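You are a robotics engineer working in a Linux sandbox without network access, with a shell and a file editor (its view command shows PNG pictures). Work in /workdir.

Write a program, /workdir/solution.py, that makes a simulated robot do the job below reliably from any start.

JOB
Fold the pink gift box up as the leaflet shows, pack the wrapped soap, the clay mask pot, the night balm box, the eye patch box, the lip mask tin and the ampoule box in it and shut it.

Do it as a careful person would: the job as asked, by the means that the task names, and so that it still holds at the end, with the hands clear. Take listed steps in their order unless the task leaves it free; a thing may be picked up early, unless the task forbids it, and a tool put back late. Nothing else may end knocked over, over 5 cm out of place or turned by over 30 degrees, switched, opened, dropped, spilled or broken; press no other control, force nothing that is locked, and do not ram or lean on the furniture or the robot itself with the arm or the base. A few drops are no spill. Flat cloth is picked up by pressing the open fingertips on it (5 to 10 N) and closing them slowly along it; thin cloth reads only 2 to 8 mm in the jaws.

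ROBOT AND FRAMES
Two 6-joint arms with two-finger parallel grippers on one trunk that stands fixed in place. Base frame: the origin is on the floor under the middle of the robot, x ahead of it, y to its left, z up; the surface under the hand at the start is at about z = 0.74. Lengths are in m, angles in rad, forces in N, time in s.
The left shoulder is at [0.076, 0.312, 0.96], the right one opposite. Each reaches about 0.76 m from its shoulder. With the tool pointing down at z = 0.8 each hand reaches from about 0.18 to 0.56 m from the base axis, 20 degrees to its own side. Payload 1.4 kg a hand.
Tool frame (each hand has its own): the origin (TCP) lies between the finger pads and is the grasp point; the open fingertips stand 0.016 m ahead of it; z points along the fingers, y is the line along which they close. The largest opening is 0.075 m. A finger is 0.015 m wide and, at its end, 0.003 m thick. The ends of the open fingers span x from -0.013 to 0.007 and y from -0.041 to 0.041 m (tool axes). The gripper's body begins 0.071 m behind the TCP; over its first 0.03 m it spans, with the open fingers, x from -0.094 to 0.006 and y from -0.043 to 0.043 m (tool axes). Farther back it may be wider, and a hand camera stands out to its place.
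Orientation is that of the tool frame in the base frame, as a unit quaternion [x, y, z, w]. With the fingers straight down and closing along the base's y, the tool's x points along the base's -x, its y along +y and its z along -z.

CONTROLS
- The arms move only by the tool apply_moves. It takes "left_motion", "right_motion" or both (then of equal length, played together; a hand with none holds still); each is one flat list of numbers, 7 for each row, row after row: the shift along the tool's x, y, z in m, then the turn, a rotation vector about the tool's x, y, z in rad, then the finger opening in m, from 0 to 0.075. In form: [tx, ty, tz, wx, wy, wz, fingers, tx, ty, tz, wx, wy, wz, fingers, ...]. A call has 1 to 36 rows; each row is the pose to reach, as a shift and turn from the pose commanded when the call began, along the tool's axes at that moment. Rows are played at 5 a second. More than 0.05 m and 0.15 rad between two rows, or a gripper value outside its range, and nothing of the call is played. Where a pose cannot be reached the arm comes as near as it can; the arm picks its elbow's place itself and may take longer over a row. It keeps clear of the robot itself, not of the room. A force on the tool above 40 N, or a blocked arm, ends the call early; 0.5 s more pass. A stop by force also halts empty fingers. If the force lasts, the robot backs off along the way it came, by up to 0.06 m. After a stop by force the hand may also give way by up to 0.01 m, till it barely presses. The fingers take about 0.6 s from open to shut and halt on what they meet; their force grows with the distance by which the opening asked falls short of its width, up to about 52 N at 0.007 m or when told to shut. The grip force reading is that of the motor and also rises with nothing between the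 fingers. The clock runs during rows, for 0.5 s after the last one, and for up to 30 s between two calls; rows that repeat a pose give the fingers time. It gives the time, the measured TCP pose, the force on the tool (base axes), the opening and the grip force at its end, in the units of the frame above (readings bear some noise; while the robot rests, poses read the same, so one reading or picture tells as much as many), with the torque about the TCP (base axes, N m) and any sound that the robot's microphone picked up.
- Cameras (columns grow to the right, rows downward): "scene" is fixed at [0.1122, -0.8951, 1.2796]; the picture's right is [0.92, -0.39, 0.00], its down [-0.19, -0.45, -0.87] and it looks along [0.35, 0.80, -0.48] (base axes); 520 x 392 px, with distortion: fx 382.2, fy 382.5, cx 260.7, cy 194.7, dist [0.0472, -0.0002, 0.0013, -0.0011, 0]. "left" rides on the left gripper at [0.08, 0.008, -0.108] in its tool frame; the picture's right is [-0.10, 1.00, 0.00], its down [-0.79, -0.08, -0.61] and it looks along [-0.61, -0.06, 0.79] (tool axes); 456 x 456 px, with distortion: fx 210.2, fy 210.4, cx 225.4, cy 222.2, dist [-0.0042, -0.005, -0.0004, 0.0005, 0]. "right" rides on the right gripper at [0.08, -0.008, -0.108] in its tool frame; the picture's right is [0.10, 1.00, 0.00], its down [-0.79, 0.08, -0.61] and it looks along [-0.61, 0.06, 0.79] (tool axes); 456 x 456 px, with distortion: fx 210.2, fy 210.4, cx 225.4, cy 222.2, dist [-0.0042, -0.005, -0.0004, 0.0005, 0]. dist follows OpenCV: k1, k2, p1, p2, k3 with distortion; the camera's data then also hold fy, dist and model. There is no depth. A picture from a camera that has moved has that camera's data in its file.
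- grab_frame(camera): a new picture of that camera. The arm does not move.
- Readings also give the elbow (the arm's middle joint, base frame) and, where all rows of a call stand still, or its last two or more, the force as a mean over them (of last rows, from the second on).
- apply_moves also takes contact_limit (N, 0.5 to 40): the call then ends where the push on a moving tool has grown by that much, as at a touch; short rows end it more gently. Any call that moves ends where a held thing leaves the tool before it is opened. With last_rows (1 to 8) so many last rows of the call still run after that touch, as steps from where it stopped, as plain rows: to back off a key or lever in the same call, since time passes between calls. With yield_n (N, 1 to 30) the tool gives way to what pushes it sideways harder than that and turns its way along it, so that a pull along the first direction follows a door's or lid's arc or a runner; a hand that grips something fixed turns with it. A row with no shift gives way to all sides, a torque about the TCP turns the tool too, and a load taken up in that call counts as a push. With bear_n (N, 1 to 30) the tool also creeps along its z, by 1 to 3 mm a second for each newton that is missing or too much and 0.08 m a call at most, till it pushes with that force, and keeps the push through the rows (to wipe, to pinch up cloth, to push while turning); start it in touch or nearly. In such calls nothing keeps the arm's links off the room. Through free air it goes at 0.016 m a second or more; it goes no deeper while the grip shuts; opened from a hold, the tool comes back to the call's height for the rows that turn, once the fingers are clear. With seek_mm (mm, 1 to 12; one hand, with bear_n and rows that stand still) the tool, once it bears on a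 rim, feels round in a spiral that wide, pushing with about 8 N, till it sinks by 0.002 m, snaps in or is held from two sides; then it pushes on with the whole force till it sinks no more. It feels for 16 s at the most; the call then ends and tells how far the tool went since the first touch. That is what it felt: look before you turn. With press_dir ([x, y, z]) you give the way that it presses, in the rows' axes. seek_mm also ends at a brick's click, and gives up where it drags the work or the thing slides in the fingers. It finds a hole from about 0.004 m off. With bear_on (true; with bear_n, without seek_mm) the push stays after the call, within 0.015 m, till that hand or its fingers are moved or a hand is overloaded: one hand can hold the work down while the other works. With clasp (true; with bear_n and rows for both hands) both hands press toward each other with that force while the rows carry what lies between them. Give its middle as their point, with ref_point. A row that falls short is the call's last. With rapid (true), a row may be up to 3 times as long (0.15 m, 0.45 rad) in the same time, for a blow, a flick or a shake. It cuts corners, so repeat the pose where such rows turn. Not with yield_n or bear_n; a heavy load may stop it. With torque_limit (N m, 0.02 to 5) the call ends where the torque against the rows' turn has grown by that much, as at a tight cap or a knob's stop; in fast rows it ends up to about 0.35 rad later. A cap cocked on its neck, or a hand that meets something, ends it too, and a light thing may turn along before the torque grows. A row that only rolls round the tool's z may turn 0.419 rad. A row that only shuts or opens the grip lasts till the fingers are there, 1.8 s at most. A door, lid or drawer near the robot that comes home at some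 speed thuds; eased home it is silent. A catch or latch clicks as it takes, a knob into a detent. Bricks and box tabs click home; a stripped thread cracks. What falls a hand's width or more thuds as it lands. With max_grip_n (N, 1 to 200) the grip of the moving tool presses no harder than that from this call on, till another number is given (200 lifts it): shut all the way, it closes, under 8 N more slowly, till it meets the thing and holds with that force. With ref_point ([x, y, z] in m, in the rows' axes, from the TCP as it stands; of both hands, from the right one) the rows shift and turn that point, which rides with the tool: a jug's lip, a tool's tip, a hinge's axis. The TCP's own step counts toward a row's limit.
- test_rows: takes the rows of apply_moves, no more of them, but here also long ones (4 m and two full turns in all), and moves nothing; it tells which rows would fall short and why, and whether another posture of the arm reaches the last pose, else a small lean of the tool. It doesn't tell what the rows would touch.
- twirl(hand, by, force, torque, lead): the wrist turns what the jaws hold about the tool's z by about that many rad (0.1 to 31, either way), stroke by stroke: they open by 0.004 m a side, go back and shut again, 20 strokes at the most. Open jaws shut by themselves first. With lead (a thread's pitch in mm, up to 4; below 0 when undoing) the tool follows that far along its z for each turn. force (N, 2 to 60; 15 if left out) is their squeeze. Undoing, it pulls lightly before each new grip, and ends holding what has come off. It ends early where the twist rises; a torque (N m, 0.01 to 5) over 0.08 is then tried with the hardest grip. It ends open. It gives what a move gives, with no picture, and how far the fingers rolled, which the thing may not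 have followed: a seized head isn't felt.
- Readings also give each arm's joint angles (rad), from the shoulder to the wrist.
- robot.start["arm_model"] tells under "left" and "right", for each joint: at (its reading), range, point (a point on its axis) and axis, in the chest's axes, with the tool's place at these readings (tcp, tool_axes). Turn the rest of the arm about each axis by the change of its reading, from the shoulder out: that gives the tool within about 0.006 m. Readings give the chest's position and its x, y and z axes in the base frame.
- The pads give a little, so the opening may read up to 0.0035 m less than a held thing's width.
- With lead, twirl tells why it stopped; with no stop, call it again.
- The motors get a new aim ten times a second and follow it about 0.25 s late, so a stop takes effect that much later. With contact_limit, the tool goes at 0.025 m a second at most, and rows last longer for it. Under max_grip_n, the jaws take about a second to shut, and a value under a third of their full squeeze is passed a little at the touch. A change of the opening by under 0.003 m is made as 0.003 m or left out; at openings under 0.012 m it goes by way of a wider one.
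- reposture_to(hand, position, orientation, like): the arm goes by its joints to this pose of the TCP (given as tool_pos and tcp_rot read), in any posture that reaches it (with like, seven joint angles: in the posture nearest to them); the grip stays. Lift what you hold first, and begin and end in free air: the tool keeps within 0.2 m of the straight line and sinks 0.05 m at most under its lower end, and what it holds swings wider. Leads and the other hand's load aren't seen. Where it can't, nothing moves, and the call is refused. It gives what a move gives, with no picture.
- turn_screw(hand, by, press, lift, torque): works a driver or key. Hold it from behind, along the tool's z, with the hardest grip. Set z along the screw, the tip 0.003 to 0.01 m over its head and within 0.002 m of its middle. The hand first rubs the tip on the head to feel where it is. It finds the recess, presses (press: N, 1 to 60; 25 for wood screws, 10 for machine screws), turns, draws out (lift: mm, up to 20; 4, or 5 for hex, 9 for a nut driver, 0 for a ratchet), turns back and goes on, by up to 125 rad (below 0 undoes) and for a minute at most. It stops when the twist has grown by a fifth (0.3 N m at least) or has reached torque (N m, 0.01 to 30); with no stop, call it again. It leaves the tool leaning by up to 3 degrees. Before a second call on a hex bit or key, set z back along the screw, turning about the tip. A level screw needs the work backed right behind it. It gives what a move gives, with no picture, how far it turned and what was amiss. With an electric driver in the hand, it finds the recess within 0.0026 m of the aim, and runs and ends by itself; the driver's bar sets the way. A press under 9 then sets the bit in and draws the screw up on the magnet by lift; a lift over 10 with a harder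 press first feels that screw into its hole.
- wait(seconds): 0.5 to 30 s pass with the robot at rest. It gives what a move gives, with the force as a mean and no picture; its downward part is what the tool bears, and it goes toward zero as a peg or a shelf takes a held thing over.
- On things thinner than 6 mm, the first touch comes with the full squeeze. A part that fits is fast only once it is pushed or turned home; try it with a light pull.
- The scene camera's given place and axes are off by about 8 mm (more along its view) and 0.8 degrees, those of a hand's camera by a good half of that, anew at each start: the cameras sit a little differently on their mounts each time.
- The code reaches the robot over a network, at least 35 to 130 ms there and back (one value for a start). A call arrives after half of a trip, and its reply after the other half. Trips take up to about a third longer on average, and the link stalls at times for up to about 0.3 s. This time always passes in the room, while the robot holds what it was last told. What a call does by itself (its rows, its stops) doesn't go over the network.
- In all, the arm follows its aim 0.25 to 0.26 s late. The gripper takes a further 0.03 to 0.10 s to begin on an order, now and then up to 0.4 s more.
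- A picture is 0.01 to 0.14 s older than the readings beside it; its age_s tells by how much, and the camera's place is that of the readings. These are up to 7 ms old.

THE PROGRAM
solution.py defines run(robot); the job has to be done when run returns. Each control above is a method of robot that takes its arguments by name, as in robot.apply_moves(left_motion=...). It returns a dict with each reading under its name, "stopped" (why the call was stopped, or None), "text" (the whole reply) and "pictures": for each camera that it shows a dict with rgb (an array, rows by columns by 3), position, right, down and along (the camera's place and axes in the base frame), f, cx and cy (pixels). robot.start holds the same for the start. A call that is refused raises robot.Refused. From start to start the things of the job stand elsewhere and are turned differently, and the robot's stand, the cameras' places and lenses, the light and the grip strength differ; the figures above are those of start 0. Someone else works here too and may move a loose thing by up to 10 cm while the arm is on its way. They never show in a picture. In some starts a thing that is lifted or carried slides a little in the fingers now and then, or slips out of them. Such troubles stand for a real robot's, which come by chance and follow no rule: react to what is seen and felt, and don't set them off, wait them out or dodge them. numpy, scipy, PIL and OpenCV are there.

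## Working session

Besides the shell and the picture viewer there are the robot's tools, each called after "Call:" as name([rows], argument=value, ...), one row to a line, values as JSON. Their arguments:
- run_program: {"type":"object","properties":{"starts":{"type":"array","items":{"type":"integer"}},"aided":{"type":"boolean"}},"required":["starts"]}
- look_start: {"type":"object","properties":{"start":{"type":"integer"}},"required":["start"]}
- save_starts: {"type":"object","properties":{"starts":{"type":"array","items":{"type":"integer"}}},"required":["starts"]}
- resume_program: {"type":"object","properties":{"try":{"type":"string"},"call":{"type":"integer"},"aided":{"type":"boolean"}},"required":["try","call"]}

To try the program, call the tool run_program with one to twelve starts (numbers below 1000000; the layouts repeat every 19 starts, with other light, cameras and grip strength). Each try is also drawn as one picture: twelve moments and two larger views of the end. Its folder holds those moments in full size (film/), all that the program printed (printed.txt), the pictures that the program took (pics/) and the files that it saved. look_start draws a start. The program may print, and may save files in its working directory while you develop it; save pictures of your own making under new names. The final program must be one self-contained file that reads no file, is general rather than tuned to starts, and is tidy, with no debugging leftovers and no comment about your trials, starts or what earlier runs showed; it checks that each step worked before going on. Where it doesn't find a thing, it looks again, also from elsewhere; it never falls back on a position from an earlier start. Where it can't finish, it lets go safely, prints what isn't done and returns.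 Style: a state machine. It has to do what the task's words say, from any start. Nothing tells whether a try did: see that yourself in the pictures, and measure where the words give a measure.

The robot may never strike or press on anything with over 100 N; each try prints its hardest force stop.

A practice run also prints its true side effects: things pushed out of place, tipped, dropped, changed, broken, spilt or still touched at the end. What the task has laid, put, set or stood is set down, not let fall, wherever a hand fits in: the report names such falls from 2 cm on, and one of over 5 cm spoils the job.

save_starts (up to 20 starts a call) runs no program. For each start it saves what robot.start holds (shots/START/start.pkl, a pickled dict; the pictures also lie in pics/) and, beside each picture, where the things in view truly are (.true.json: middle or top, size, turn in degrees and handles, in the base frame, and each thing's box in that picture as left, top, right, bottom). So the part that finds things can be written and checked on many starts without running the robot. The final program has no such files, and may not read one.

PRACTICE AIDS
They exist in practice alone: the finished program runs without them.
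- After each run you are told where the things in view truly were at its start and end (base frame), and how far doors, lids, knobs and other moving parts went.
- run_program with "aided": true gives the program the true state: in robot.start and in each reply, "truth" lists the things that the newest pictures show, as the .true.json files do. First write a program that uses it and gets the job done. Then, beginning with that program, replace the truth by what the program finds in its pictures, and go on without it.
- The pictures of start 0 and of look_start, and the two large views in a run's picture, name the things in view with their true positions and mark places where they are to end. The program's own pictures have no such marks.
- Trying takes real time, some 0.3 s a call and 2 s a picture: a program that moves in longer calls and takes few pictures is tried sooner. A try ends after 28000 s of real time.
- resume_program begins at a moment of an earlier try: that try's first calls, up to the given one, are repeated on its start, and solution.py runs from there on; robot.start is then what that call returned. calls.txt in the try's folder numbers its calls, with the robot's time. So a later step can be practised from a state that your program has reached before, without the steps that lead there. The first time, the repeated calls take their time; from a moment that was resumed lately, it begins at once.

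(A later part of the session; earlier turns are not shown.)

```bash
cd /workdir; ls dev; wc -l dev/p*.py dev/keep_*.py; ls runs | tail -8
```

```text
an1.py
an2.py
base0.py
cl.py
e_scrape.py
fitk.py
fitk2.py
fl.sh
keep_hoist.py
keep_shut.py
kin0.py
last.sh
lib.py
lid.sh
looks.sh
mont.py
old_claw.py
p1_core.py
p2_box.py
p3_see.py
p4_know.py
p5_arm.py
p5_room.py
p6_rig.py
p7_fold.py
p8_wall.py
p9_pack.py
rect.py
rl.py
show.py
t1.py
t10.py
t11.py
t12.py
t13.py
t14.py
t15.py
t16.py
t17.py
t18.py
t19.py
t2.py
t20.py
t3.py
t4.py
t5.py
t6.py
t7.py
t8.py
t9.py
tilt.py
top.py
tr.sh
x.sh
x_bot.py
x_dev.py
y.sh
  167 dev/p1_core.py
  143 dev/p2_box.py
  258 dev/p3_see.py
  170 dev/p4_know.py
  252 dev/p5_arm.py
   49 dev/p5_room.py
  308 dev/p6_rig.py
  340 dev/p7_fold.py
  184 dev/p8_wall.py
  105 dev/p9_pack.py
   12 dev/keep_hoist.py
   46 dev/keep_shut.py
 2034 total
058_start5
059_start5
060_start5
061_start5
062_start5
063_start5
064_start5
065_start5
```

```bash
cd /workdir; cat dev/p1_core.py dev/p2_box.py
```

```text
import contextlib
import itertools
import math

import cv2
import numpy as np
from scipy.linalg import block_diag
from scipy.spatial.transform import Rotation

HANDS = ("left", "right")
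UP = np.array([0.0, 0.0, 1.0])
OPEN = 0.075
TIP = np.array([0.0, 0.0, 0.016])       # end of the shut fingers, tool frame


# ---------------------------------------------------------------- geometry

def unit(v):
    v = np.asarray(v, float)
    return v / np.linalg.norm(v)


def turn(axis, angle):
    """Rotation matrix about a unit axis."""
    x, y, z = axis
    c, s = math.cos(angle), math.sin(angle)
    k = 1 - c
    return np.array([[c + x * x * k, x * y * k - z * s, x * z * k + y * s],
                     [y * x * k + z * s, c + y * y * k, y * z * k - x * s],
                     [z * x * k - y * s, z * y * k + x * s, c + z * z * k]])


def rot_exp(w):
    angle = math.sqrt(w[0] ** 2 + w[1] ** 2 + w[2] ** 2)
    return np.eye(3) if angle < 1e-12 else turn(np.asarray(w) / angle, angle)


def rot_log(R):
    w = 0.5 * np.array([R[2, 1] - R[1, 2], R[0, 2] - R[2, 0], R[1, 0] - R[0, 1]])
    s, c = math.sqrt(w @ w), 0.5 * (R[0, 0] + R[1, 1] + R[2, 2] - 1)
    if c < -0.99:
        return Rotation.from_matrix(R).as_rotvec()
    return w if s < 1e-9 else w * (math.atan2(s, c) / s)


def pose(R=None, p=(0.0, 0.0, 0.0)):
    T = np.eye(4)
    if R is not None:
        T[:3, :3] = R
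    T[:3, 3] = p
    return T


def inverse(T):
    return pose(T[:3, :3].T, -T[:3, :3].T @ T[:3, 3])


def carry(T, points):
    return np.asarray(points, float) @ T[:3, :3].T + T[:3, 3]


def shifted(T, way):
    return pose(T[:3, :3], T[:3, 3] + way)


def twisted(T, twist, pivot):
    """A pose shifted by twist[:3] and turned by twist[3:] about a pivot."""
    R = rot_exp(twist[3:])
    return pose(R, pivot - R @ pivot + twist[:3]) @ T


def blend(A, B, t):
    R = A[:3, :3] @ rot_exp(t * rot_log(A[:3, :3].T @ B[:3, :3]))
    return pose(R, A[:3, 3] + t * (B[:3, 3] - A[:3, 3]))


def apart(A, B):
    """Distance and angle between two poses."""
    return (float(np.linalg.norm(A[:3, 3] - B[:3, 3])),
            float(np.linalg.norm(rot_log(A[:3, :3].T @ B[:3, :3]))))


def axes(z, x):
    """Tool axes with the fingers along z and the camera side towards x."""
    z = unit(z)
    x = unit(np.asarray(x, float) - z * (z @ x))
    return np.column_stack([x, np.cross(z, x), z])


def tool_at(point, R, contact=TIP):
    """Tool pose that puts a point of the tool at a place."""
    return pose(R, np.asarray(point, float) - R @ contact)


class Kinematics:
    """Forward and inverse kinematics of one arm, from the robot's own arm model."""
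    JOINTS = [0, 1, 3, 4, 5, 6]
    SQUARE = np.radians([0, 0, 90, 90, 90, 0])      # upper arm up, forearm ahead, fingers down

    def __init__(self, start, hand):
        model = start["arm_model"][hand]
        chest = np.array(start["chest position"])
        self.q0 = np.array(model["at"])[self.JOINTS]
        self.range = np.array(model["range"])[self.JOINTS]
        self.point = np.array(model["point"])[self.JOINTS] + chest
        self.axis = np.array([unit(model["axis"][j]) for j in self.JOINTS])
        R = Rotation.from_matrix(np.array(model["tool_axes"]).T).as_matrix()
        self.home = pose(R, np.array(model["tcp"]) + chest)
        tool, axis, point = self.chain(self.SQUARE)
        self.sense = np.sign(axis.sum(1)) * [1, 1, 1, 1, -1, -1]    # the arms mirror each other
        wrist = np.r_[point[5, :2], point[4, 2]]
        self.base, self.wrist = point[0] * [1, 1, 0], carry(inverse(tool), wrist)
        flat = (np.vstack([point[1:4], wrist]) - self.base) @ [1j, 0, 1]
        self.shoulder, self.links = flat[0], np.diff(flat)     # as z + ix in the arm's plane

    def chain(self, q):
        """Tool pose, and the axis and a point of each joint."""
        R, t = np.eye(3), np.zeros(3)
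        axis, point = np.empty((6, 3)), np.empty((6, 3))
        for j in range(6):
            axis[j], point[j] = R @ self.axis[j], R @ self.point[j] + t
            R = R @ turn(self.axis[j], q[j] - self.q0[j])
            t = point[j] - R @ self.point[j]
        return pose(R, t) @ self.home, axis, point

    def forward(self, q):
        return self.chain(q)[0]

    def jacobian(self, q):
        T, axis, point = self.chain(q)
        return np.vstack([np.cross(axis, T[:3, 3] - point).T, axis.T])

    def solve(self, T):
        """Joint angles for a pose or an array of poses; out of reach, the elbow is straight."""
        T = np.asarray(T)
        wrist = T[..., :3, :3] @ self.wrist + T[..., :3, 3] - self.base
        heading = np.arctan2(wrist[..., 1], wrist[..., 0])
        c, s = np.cos(heading)[..., None], np.sin(heading)[..., None]
        flat = T[..., 2, :3] + 1j * (c * T[..., 0, :3] + s * T[..., 1, :3])
        aside = c * T[..., 1, :3] - s * T[..., 0, :3]
        pitch = np.angle(-flat[..., 2])
        upper, fore, last = self.links
        span = (wrist[..., 2] + 1j * np.hypot(wrist[..., 0], wrist[..., 1])
                - last * np.exp(1j * pitch) - self.shoulder)
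        cosine = (abs(span) ** 2 - abs(upper) ** 2 - abs(fore) ** 2) / (2 * abs(upper * fore))
        elbow = np.arccos(np.clip(cosine, -1, 1)) - np.angle(fore / upper)
        shoulder = np.angle(span / (upper + fore * np.exp(1j * elbow)))
        ahead = (flat * np.exp(-1j * pitch)[..., None]).imag
        return self.SQUARE + self.sense * np.stack(
            [heading, shoulder, elbow, pitch - shoulder - elbow, -np.arcsin(aside[..., 2]),
             np.arctan2(ahead[..., 1], -ahead[..., 0])], -1)

    def balls(self, T):
        """Middles of the balls that cover the hand and the forearm, for an array of poses."""
        T = np.asarray(T)
        heading, shoulder, elbow, wrist = np.moveaxis(
            ((self.solve(T) - self.SQUARE) * self.sense)[..., :4], -1, 0)
        upper, fore, last = self.links
        first = self.shoulder + upper * np.exp(1j * shoulder)
        link, down = fore * np.exp(1j * (shoulder + elbow)), np.exp(1j * (shoulder + elbow + wrist))
        flat = np.stack([0.3 * link, 0.65 * link, link, link + last * down,
                         link + (last - 0.009 + 0.077j) * down], -1) + first[..., None]
        arm = self.base + np.stack([flat.imag * np.cos(heading)[..., None],
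                                    flat.imag * np.sin(heading)[..., None], flat.real], -1)
        hand = np.array([[-0.005, 0.03, -0.015, 1], [-0.005, -0.03, -0.015, 1],
                         [-0.044, 0, -0.1, 1], [0.065, 0, -0.1, 1]]) @ T[..., :3, :].swapaxes(-1, -2)
        return np.concatenate([arm, hand], -2)


# ---------------------------------------------------------------- the box

TABLE = 0.74
CARD = 0.0015                           # thickness of the card
MID = 0.00085                           # height of the creases over the table


class Panel:
    """A flat part of the blank. Measures are in mm in the flat blank: u across the
    sides, v towards the front wall, from the middle of the floor."""

    def __init__(self, parent, hinge, out, outline):
        self.parent = parent
        self.hinge = np.array([*hinge, 0.0]) / 1000
        self.out = np.array([*out, 0.0])
        self.axis = np.cross(self.out, UP)
        corners = np.array([[u, v, 0.0] for u, v in outline]) / 1000
        sides = np.roll(corners, -1, 0) - corners
        if np.cross(sides[0], sides[1])[2] < 0:
            corners = corners[::-1]
            sides = np.roll(corners, -1, 0) - corners
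        self.corners = corners
        self.normals = np.array([unit(np.cross(s, UP)) for s in sides])
        self.limits = (self.normals * corners).sum(1)
        self.length = float(((corners - self.hinge) @ self.out).max())
        rim = np.vstack([np.linspace(a, a + side, int(np.linalg.norm(side) / 0.005) + 2)
                         for a, side in zip(corners, sides)])
        self.rim = rim[(rim - self.hinge) @ self.out > 0.003] if parent else rim[:0]


def both_ways(half):
    return half + [(-u, v) for u, v in half[::-1]]


def blank_panels():
    panels = {
        "floor": Panel(None, (0, 0), (1, 0), both_ways([(96, -74.5), (96, 74.5)])),
        "front": Panel("floor", (0, 74.5), (0, 1), both_ways([(95.5, 74.5), (95.5, 126.5)])),
        "top": Panel("front", (0, 126.5), (0, 1), both_ways([(95.5, 126.5), (95.5, 131.3)])),
        "inner": Panel("top", (0, 131.3), (0, 1), both_ways([(93, 131.3), (93, 182.7)])),
        "back": Panel("floor", (0, -74.5), (0, -1), both_ways([(95.5, -126.5), (95.5, -74.5)])),
        "lid": Panel("back", (0, -126.5), (0, -1), both_ways([(92.5, -268.5), (92.5, -126.5)])),
        "flap": Panel("lid", (0, -268.5), (0, -1), both_ways([(76.5, -313.5), (87.6, -268.5)])),
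    }
    for name, s in (("near", -1), ("far", 1)):
        def mirror(outline):
            return [(s * u, v) for u, v in outline]
        panels[name] = Panel("floor", (s * 96, 0), (s, 0), mirror(
            [(96, -72.2), (148, -72.2), (148, 72.2), (96, 72.2)]))
        panels[name + " front ear"] = Panel(name, (s * 122, 72.2), (0, 1), mirror(
            [(97.6, 72.2), (146.8, 72.2), (146.8, 113), (135.7, 131.5), (97.6, 131.5)]))
        panels[name + " back ear"] = Panel(name, (s * 122, -72.2), (0, -1), mirror(
            [(97.6, -72.2), (146.8, -72.2), (146.8, -110.5), (135.7, -128.8), (97.6, -128.8)]))
        panels[name + " wing"] = Panel("lid", (s * 92.5, -197), (s, 0), mirror(
            [(92.5, -129), (136.2, -179), (136.2, -245.5), (92.5, -263.5)]))
    return panels


PANELS = blank_panels()
CREASES = [name for name in PANELS if name != "floor"]


def lineage(name):
    return [name] + lineage(PANELS[name].parent) if name else []


CARRIES = {crease: np.array([crease in lineage(name) for name in PANELS]) for crease in CREASES}


class Box:
    """Where the box stands and how far each crease is folded (rad)."""

    def __init__(self, x, y, yaw, folds=None):
        self.x, self.y, self.yaw = x, y, yaw
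        self.folds = dict.fromkeys(CREASES, 0.0) | (folds or {})

    def moved(self, x, y, yaw):
        return Box(x, y, yaw, self.folds)

    def turned(self, angle, point):
        """Turned about a point of its own."""
        way = turn(UP, self.yaw) @ (point - turn(UP, angle) @ point)
        return self.moved(self.x + way[0], self.y + way[1], self.yaw + angle)

    def folded(self, folds):
        return Box(self.x, self.y, self.yaw, self.folds | folds)

    def frame(self):
        return pose(turn(UP, self.yaw), [self.x, self.y, TABLE])

    def frames(self):
        """For each panel, the motion from the flat blank to where it is now."""
        frames = {"floor": self.frame() @ pose(p=UP * MID)}
        for name in CREASES:
            panel = PANELS[name]
            R = turn(panel.axis, self.folds[name])
            frames[name] = frames[panel.parent] @ pose(R, panel.hinge - R @ panel.hinge)
        return frames

    def corners(self):
        return np.vstack([carry(T, PANELS[name].corners) for name, T in self.frames().items()])

    def rims(self, *without):
        """Points on the edges of the panels that stand off the table."""
        points = np.vstack([carry(T, PANELS[name].rim) for name, T in self.frames().items()
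                            if name not in without])
        return points[points[:, 2] > TABLE + 0.008]


class Crease:
    """A crease of a box: a point of it, and the directions round it."""

    def __init__(self, box, name, along=0.0):
        panel = PANELS[name]
        T = box.frames()[panel.parent]
        self.point, self.length = carry(T, panel.hinge + along * panel.axis), panel.length
        self.out, self.up, self.axis = T[:3, :3] @ panel.out, T[:3, 2], T[:3, :3] @ panel.axis

    def way(self, degrees):
        """Direction of the panel when it is folded that far."""
        return self.out * math.cos(math.radians(degrees)) + self.up * math.sin(math.radians(degrees))

    def at(self, radius, degrees):
        return self.point + radius * self.way(degrees)

    def grip(self, degrees, side, pitch=0.0):
        """Tool axes for taking the panel by its faces, over its edge."""
        return axes(-self.way(degrees), side * self.axis) @ turn([0, 1, 0], math.radians(pitch))


def first_hit(frames, origin, rays):
    """Number of the panel that each ray meets first, or -1."""
    nearest, hit = np.full(len(rays), np.inf), np.full(len(rays), -1)
    for k, (name, T) in enumerate(frames.items()):
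        panel = PANELS[name]
        start, ways = carry(inverse(T), origin), rays @ T[:3, :3]
        depth = -start[2] / np.where(np.abs(ways[:, 2]) < 1e-9, 1e-9, ways[:, 2])
        inside = ((start + depth[:, None] * ways) @ panel.normals.T <= panel.limits).all(1)
        inside &= (depth > 0) & (depth < nearest)
        nearest[inside], hit[inside] = depth[inside], k
    return hit
```

```bash
cd /workdir; cat dev/p5_arm.py dev/p5_room.py
```

```text
# ---------------------------------------------------------------- the arms

STIFFNESS = np.array([180.0, 330.0, 160.0, 20.0, 10.0, 10.0])      # of the joints, N m per rad
FLEX = 0.00012                          # m per N that the links give, unseen by the motors
ELBOW_RANGE = (0.6, 2.78)
SLAB = 0.185                            # low down, the hands keep ahead of the robot's base plate
BULK = np.array([[0.08, 0.0, -0.108], [-0.04, 0.05, -0.085], [-0.04, -0.05, -0.085],
                 [-0.04, 0.0, -0.17]])  # camera, ends of the fingers' rail and wrist
RADII = np.array([0.054, 0.054, 0.056, 0.035, 0.035, 0.022, 0.022, 0.04, 0.044])    # of its balls


def arms_apart(first, second):
    """The least gap between one arm's balls at some poses and the other's at some others.
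    Axes before those of the poses are kept."""
    between = np.linalg.norm(first[..., :, None, :, None, :] - second[..., None, :, None, :, :],
                             axis=-1)
    return (between - RADII - RADII[:, None]).min((-4, -3, -2, -1))


def touches(poses, width, points, margin):
    """Whether a hand at any of some poses comes that near to any of some points."""
    poses = np.reshape(poses, (-1, 4, 4))
    x, y, z = np.moveaxis((points - poses[:, None, :3, 3]) @ poses[:, :3, :3], -1, 0)
    back, aside = TIP[2] - z, np.abs(y) - width / 2
    finger = ((back > -margin) & (x < 0.007 + margin) & (x > -0.004 - 0.9 * back - 1.3 * margin)
              & (x > -0.06 - margin) & (aside > -margin)
              & (aside < np.interp(back, [0, 0.03, 0.066], [0.003, 0.006, 0.021]) + margin))
    palm = ((np.abs(back - 0.11) < 0.03 + margin) & (np.abs(x + 0.04) < 0.055 + margin)
            & (np.abs(y) < 0.052 + margin))
    camera = np.hypot(np.hypot(x - np.clip(x, 0, 0.08), y), back - 0.124) < 0.035 + margin
    wrist = (back > 0.11) & (np.hypot(x + 0.035, y) < 0.042 + margin)
    return bool((finger | palm | camera | wrist).any())


class Trouble(Exception):
    """A step can't be done as it was planned."""


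class Halt(Trouble):
    """The robot didn't play a move to its end."""


class Slip(Halt):
    """What the fingers held has left them."""


class Arm:
    """Moves one hand along true tool poses."""

    def __init__(self, rig, hand):
        self.rig, self.hand = rig, hand
        self.kin = Kinematics(rig.robot.start, hand)
        self.aim = self.kin.home            # commanded pose, as the motors see it
        self.width = OPEN                   # commanded opening
        self.goal = self.kin.home           # true pose that was last asked for
        self.trim = np.zeros(3)             # makes up for the joints' friction and sag
        self.mounts = []                    # fits of how the camera sits on the hand

    def get(self, name):
        return self.rig.reading[f"{self.hand}_{name}"]

    def joints(self):
        return np.array(self.get("joint angles"))[Kinematics.JOINTS]

    def read_pose(self):
        return pose(Rotation.from_quat(self.get("tcp_rot")).as_matrix(), self.get("tool_pos"))

    def error(self, q):
        """Twist from the pose that the motors tell to the true one."""
        return self.rig.estimate.arm_error(self.hand, self.kin.jacobian(q))

    def tool(self):
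        T = self.read_pose()
        return twisted(T, self.error(self.joints()), T[:3, 3])

    def view(self, picture):
        """A picture of this hand's camera, placed as well as the fingers in it tell."""
        tool, width = self.read_pose(), self.get("gripper_width")
        if len(self.mounts) < 8:
            twist, share = fit_mount(picture, tool, width)
            if share > 0.7:
                self.mounts.append(twist)
        view = View(picture, self.hand)
        seat = inverse(tool) @ view.pose
        if self.mounts:
            seat = twisted(seat, np.median(self.mounts, 0), seat[:3, 3])
        view.pose = view.given = tool @ seat
        view.pivot, view.gain = tool[:3, 3], Estimate.arm_gain(self.kin.jacobian(self.joints()))
        hide_gripper(view, tool, width)
        return view

    def reaches(self, poses, spare=0.0):
        """Whether the arm can take a pose, or each of an array of them, with room to spare."""
        poses, error = np.asarray(poses), self.rig.estimate.mean[ERRORS[self.hand]]
        q = self.kin.solve(poses - pose(p=error[6:]) + np.eye(4)) - error[:6]
        low, high = self.kin.range.T
        bulk = poses[..., :3, :3] @ BULK.T + poses[..., :3, 3:]
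        clear = (bulk[..., 0, :] > SLAB + spare) | (bulk[..., 2, :] > TABLE + 0.16)
        return ((np.minimum(q - low, high - q).min(-1) > 0.08 + 5 * spare) & clear.all(-1)
                & (q[..., 2] > ELBOW_RANGE[0] + 16 * spare) & (q[..., 2] < ELBOW_RANGE[1] - 6 * spare)
                & (bulk[..., 2, :].min(-1) > TABLE + 0.035))

    def effort(self, poses):
        """How far the joints have to go to each pose."""
        return np.abs((self.kin.solve(poses) - self.joints()) * [2, 2, 2, 1, 1, 0.5]).sum(-1)

    def pressing(self, T, point, force):
        """The pose to ask for so that the tool stands at T while a force acts on it at a point."""
        q = self.kin.solve(T)
        give = self.kin.jacobian(q).T @ np.r_[force, np.cross(point - T[:3, 3], force)] / STIFFNESS
        return self.kin.forward(q - give) @ inverse(self.kin.forward(q)) @ T

    def touch(self, T, force=7.0):
        """Come down to about a pose, till the fingers stand on what is there."""
        self.move(shifted(T, 0.011 * UP), hold=1)
        self.settle()
        free = self.get("force")[2]
        for depth in np.arange(-0.001, 0.012, 0.002):
            self.move(shifted(T, -depth * UP), step=0.006)
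            if self.get("force")[2] - free > force:
                break

    def bear(self, T, point, force):
        """Come down to about a pose, and press with that force on a point under the fingers."""
        self.touch(T, 5.0)
        sunk = (self.tool()[2, 3] - T[2, 3]) * UP
        self.move(self.pressing(shifted(T, sunk), point + sunk, force * UP), step=0.005, hold=1)
        for _ in range(3):
            if self.keep(None, force):
                break
            self.move(hold=1)

    def keep(self, T, force):
        """While pressing down, trim the aim towards that force and towards the place of a pose.
        It tells whether the force was right already."""
        softness = (self.kin.jacobian(self.joints())[2] ** 2 / STIFFNESS).sum() + FLEX
        missing = force + 2 - self.get("force")[2]          # the joints' friction reads as 2 N
        self.trim = self.trim - UP * np.clip(0.4 * missing * softness, -0.003, 0.003)
        if T is not None:
            miss = (T[:3, 3] - self.tool()[:3, 3]) * [1, 1, 0]
            self.trim = self.trim + np.clip(0.7 * miss, -0.008, 0.008)
        return abs(missing) < 4.5

    def move(self, *path, width=None, step=0.04, turn_step=0.13, hold=0, **options):
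        """Go through poses, each given alone or with a finger opening."""
        self.width = self.width if width is None else width
        rows = []
        before, opening = self.aim, self.width
        for item in path or [self.goal]:
            self.goal, self.width = item if isinstance(item, tuple) else (item, self.width)
            error = self.error(self.kin.solve(self.goal))
            after = twisted(self.goal, np.r_[self.trim, 0, 0, 0] - error, self.goal[:3, 3])
            count = max(1, math.ceil(max(np.array(apart(before, after)) / [step, turn_step])))
            rows += [(blend(before, after, t), opening + t * (self.width - opening))
                     for t in np.arange(1, count + 1) / count]
            before, opening = after, self.width
        rows += rows[-1:] * hold
        for first in range(0, len(rows), 36):
            self.play(rows[first:first + 36], options)

    def play(self, rows, options):
        back, flat = inverse(self.aim), []
        for T, width in rows:
            D = back @ T
            flat += [*D[:3, 3], *rot_log(D[:3, :3]), min(max(width, 0.0), OPEN)]
        self.rig.call("apply_moves", **{self.hand + "_motion": [float(x) for x in flat]}, **options)
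        self.aim = rows[-1][0]
        stopped = self.rig.reading["stopped"]
        if stopped or "out of reach" in self.rig.reading["text"]:
            for arm in self.rig.arms.values() if stopped else [self]:
                arm.resume()
            kind = Slip if "left the tool" in (stopped or "") else Halt
            raise kind(f"the {self.hand} hand was stopped: {stopped or 'out of reach'}")

    def resume(self):
        """After a stop the command is where the hand has got to."""
        self.aim, self.goal, self.trim = self.read_pose(), self.tool(), np.zeros(3)

    def settle(self, within=0.0015):
        """In free air, take out what the tool is off its goal."""
        for _ in range(2):
            miss = self.goal[:3, 3] - self.tool()[:3, 3]
            if np.linalg.norm(miss) > 0.02:
                goal = self.goal
                self.resume()
                self.move(goal, hold=1)
            elif np.linalg.norm(miss) > within:
                self.trim = self.trim + 0.8 * miss
                self.move(hold=1)

    def route(self, T, since=None):
        """The way to a pose by the joints, no lower than its lower end where that can be."""
        since = self.goal if since is None else since
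        start, end = self.kin.solve([since, T])
        lowest, path = min(since[2, 3], T[2, 3]), []
        for t in np.linspace(0, 1, int(np.abs(end - start).max() / 0.11) + 2)[1:]:
            between = self.kin.forward(start + t * (end - start))
            raised = shifted(between, UP * max(0.0, lowest - between[2, 3]))
            path.append(raised if self.reaches(raised) else between)
        return path

    def travel(self, T, width=None):
        self.trim = np.zeros(3)
        self.move(*self.route(T), width=width, step=0.048, turn_step=0.145, hold=1)

    @property
    def berth(self):
        """Where the hand waits, over its own base."""
        side = np.sign(self.kin.base[1])
        return tool_at([0.26, 0.38 * side, TABLE + 0.2], axes(-UP, [-1.0, 0.0, 0.0]))

    def lift_off(self):
        """Stop pressing down, without dragging what is under the fingers."""
        here = self.tool()
        self.trim = np.zeros(3)
        self.move(shifted(here, 0.003 * UP), shifted(here, 0.015 * UP), step=0.008)

    def lifted(self, T, height):
        """A pose straight over another, or over it and in where the arm is too short, with the tip
        at least that high."""
        way = max(TABLE + height - carry(T, TIP)[2], 0.0) * UP
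        inward = unit((self.kin.base - T[:3, 3]) * [1, 1, 0])
        poses = [shifted(T, way + k * inward) for k in np.arange(0, 0.1, 0.01)]
        good = self.reaches(poses)
        return poses[int(np.argmax(good))] if way.any() and good.any() else T

    def rise(self, height):
        T = self.lifted(self.goal, height)
        if T is not self.goal:
            self.move(T)

    @property
    def other(self):
        return self.rig.right if self is self.rig.left else self.rig.left

    def gap(self, poses):
        """How near the arm comes to the other one at some poses."""
        return arms_apart(self.kin.balls(poses), self.other.kin.balls([self.other.goal]))

    def back_out(self):
        """From wherever the hand is, open it a little and draw it back and up."""
        self.resume()
        self.move(width=min(self.get("gripper_width") + 0.02, OPEN), hold=2, max_grip_n=200)
        inward = unit((self.kin.base - self.goal[:3, 3]) * [1, 1, 0])
        for way in (0.03 * UP - 0.02 * self.goal[:3, 2], 0.05 * UP):
            poses = [shifted(self.goal, way + k * inward) for k in (0.0, 0.015, 0.04, -0.03)]
            fit = [self.reaches(T) and self.gap([T]) > min(self.gap([self.goal]), 0.01)
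                   for T in poses]
            if any(fit) and carry(self.goal, TIP)[2] < TABLE + 0.12:
                self.move(poses[int(np.argmax(fit))])


# ---------------------------------------------------------------- the table

CELL = 0.005
GRID = np.stack(np.meshgrid(np.arange(0.0, 1.0, CELL), np.arange(-1.0, 0.7, CELL), [TABLE],
                            indexing="ij"), -1)[:, :, 0]


def distances(mask):
    """For each cell of the table's map, how far it is from the nearest cell outside a mask."""
    return cv2.distanceTransform(mask.astype(np.uint8), cv2.DIST_L2, 5) * CELL


class Room:
    """A map of where the table bears the box, and of what is in its way."""

    def __init__(self, table, things):
        self.inside, self.clear = distances(table), distances(~things)

    @staticmethod
    def least(field, T, points):
        """The least value of a map under some points, for each of some motions."""
        where = T[:, :2, :3] @ np.asarray(points).T + T[:, :2, 3:] - GRID[0, 0, :2, None]
        i, j = np.clip((where / CELL).round().astype(int), 0,
                       np.array(field.shape)[:, None] - 1).swapaxes(0, 1)
        return field[i, j].min(1)

    def bears(self, T, points, spare):
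        return self.least(self.inside, T, points) > spare if len(points) else True

    def spots(self, points):
        """Poses on the table for putting a small thing down, clear of some more points."""
        free = GRID[::4, ::4][(np.minimum(self.inside, self.clear - 0.015) > 0.045)[::4, ::4]]
        free = free[np.linalg.norm(free[:, None, :2] - points[::3, :2], axis=-1).min(1) > 0.07]
        return places(free[:, :1], free[:, 1:2], np.radians(np.arange(0, 360, 20))).reshape(
            -1, 4, 4) @ pose(p=TABLE * UP)

    def passable(self, model, now, shifts):
        """Which shifts of x, y and yaw keep the box on the table and clear of other things."""
        corners = model.corners()
        outline = np.vstack([corners, (corners + np.roll(corners, 1, 0)) / 2])
        good = np.ones(len(shifts), bool)
        for field, points, least in ((self.inside, [[0, 0, 0], [0, -0.12, 0]], 0.05),
                                     (self.clear, outline, 0.02)):
            least = min(least, self.least(field, places(*now)[None], points)[0])
            for t in (1.0, 0.66, 0.33):
                good[good] = self.least(field, places(*(now + t * shifts[good]).T), points) >= least
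        return good
```

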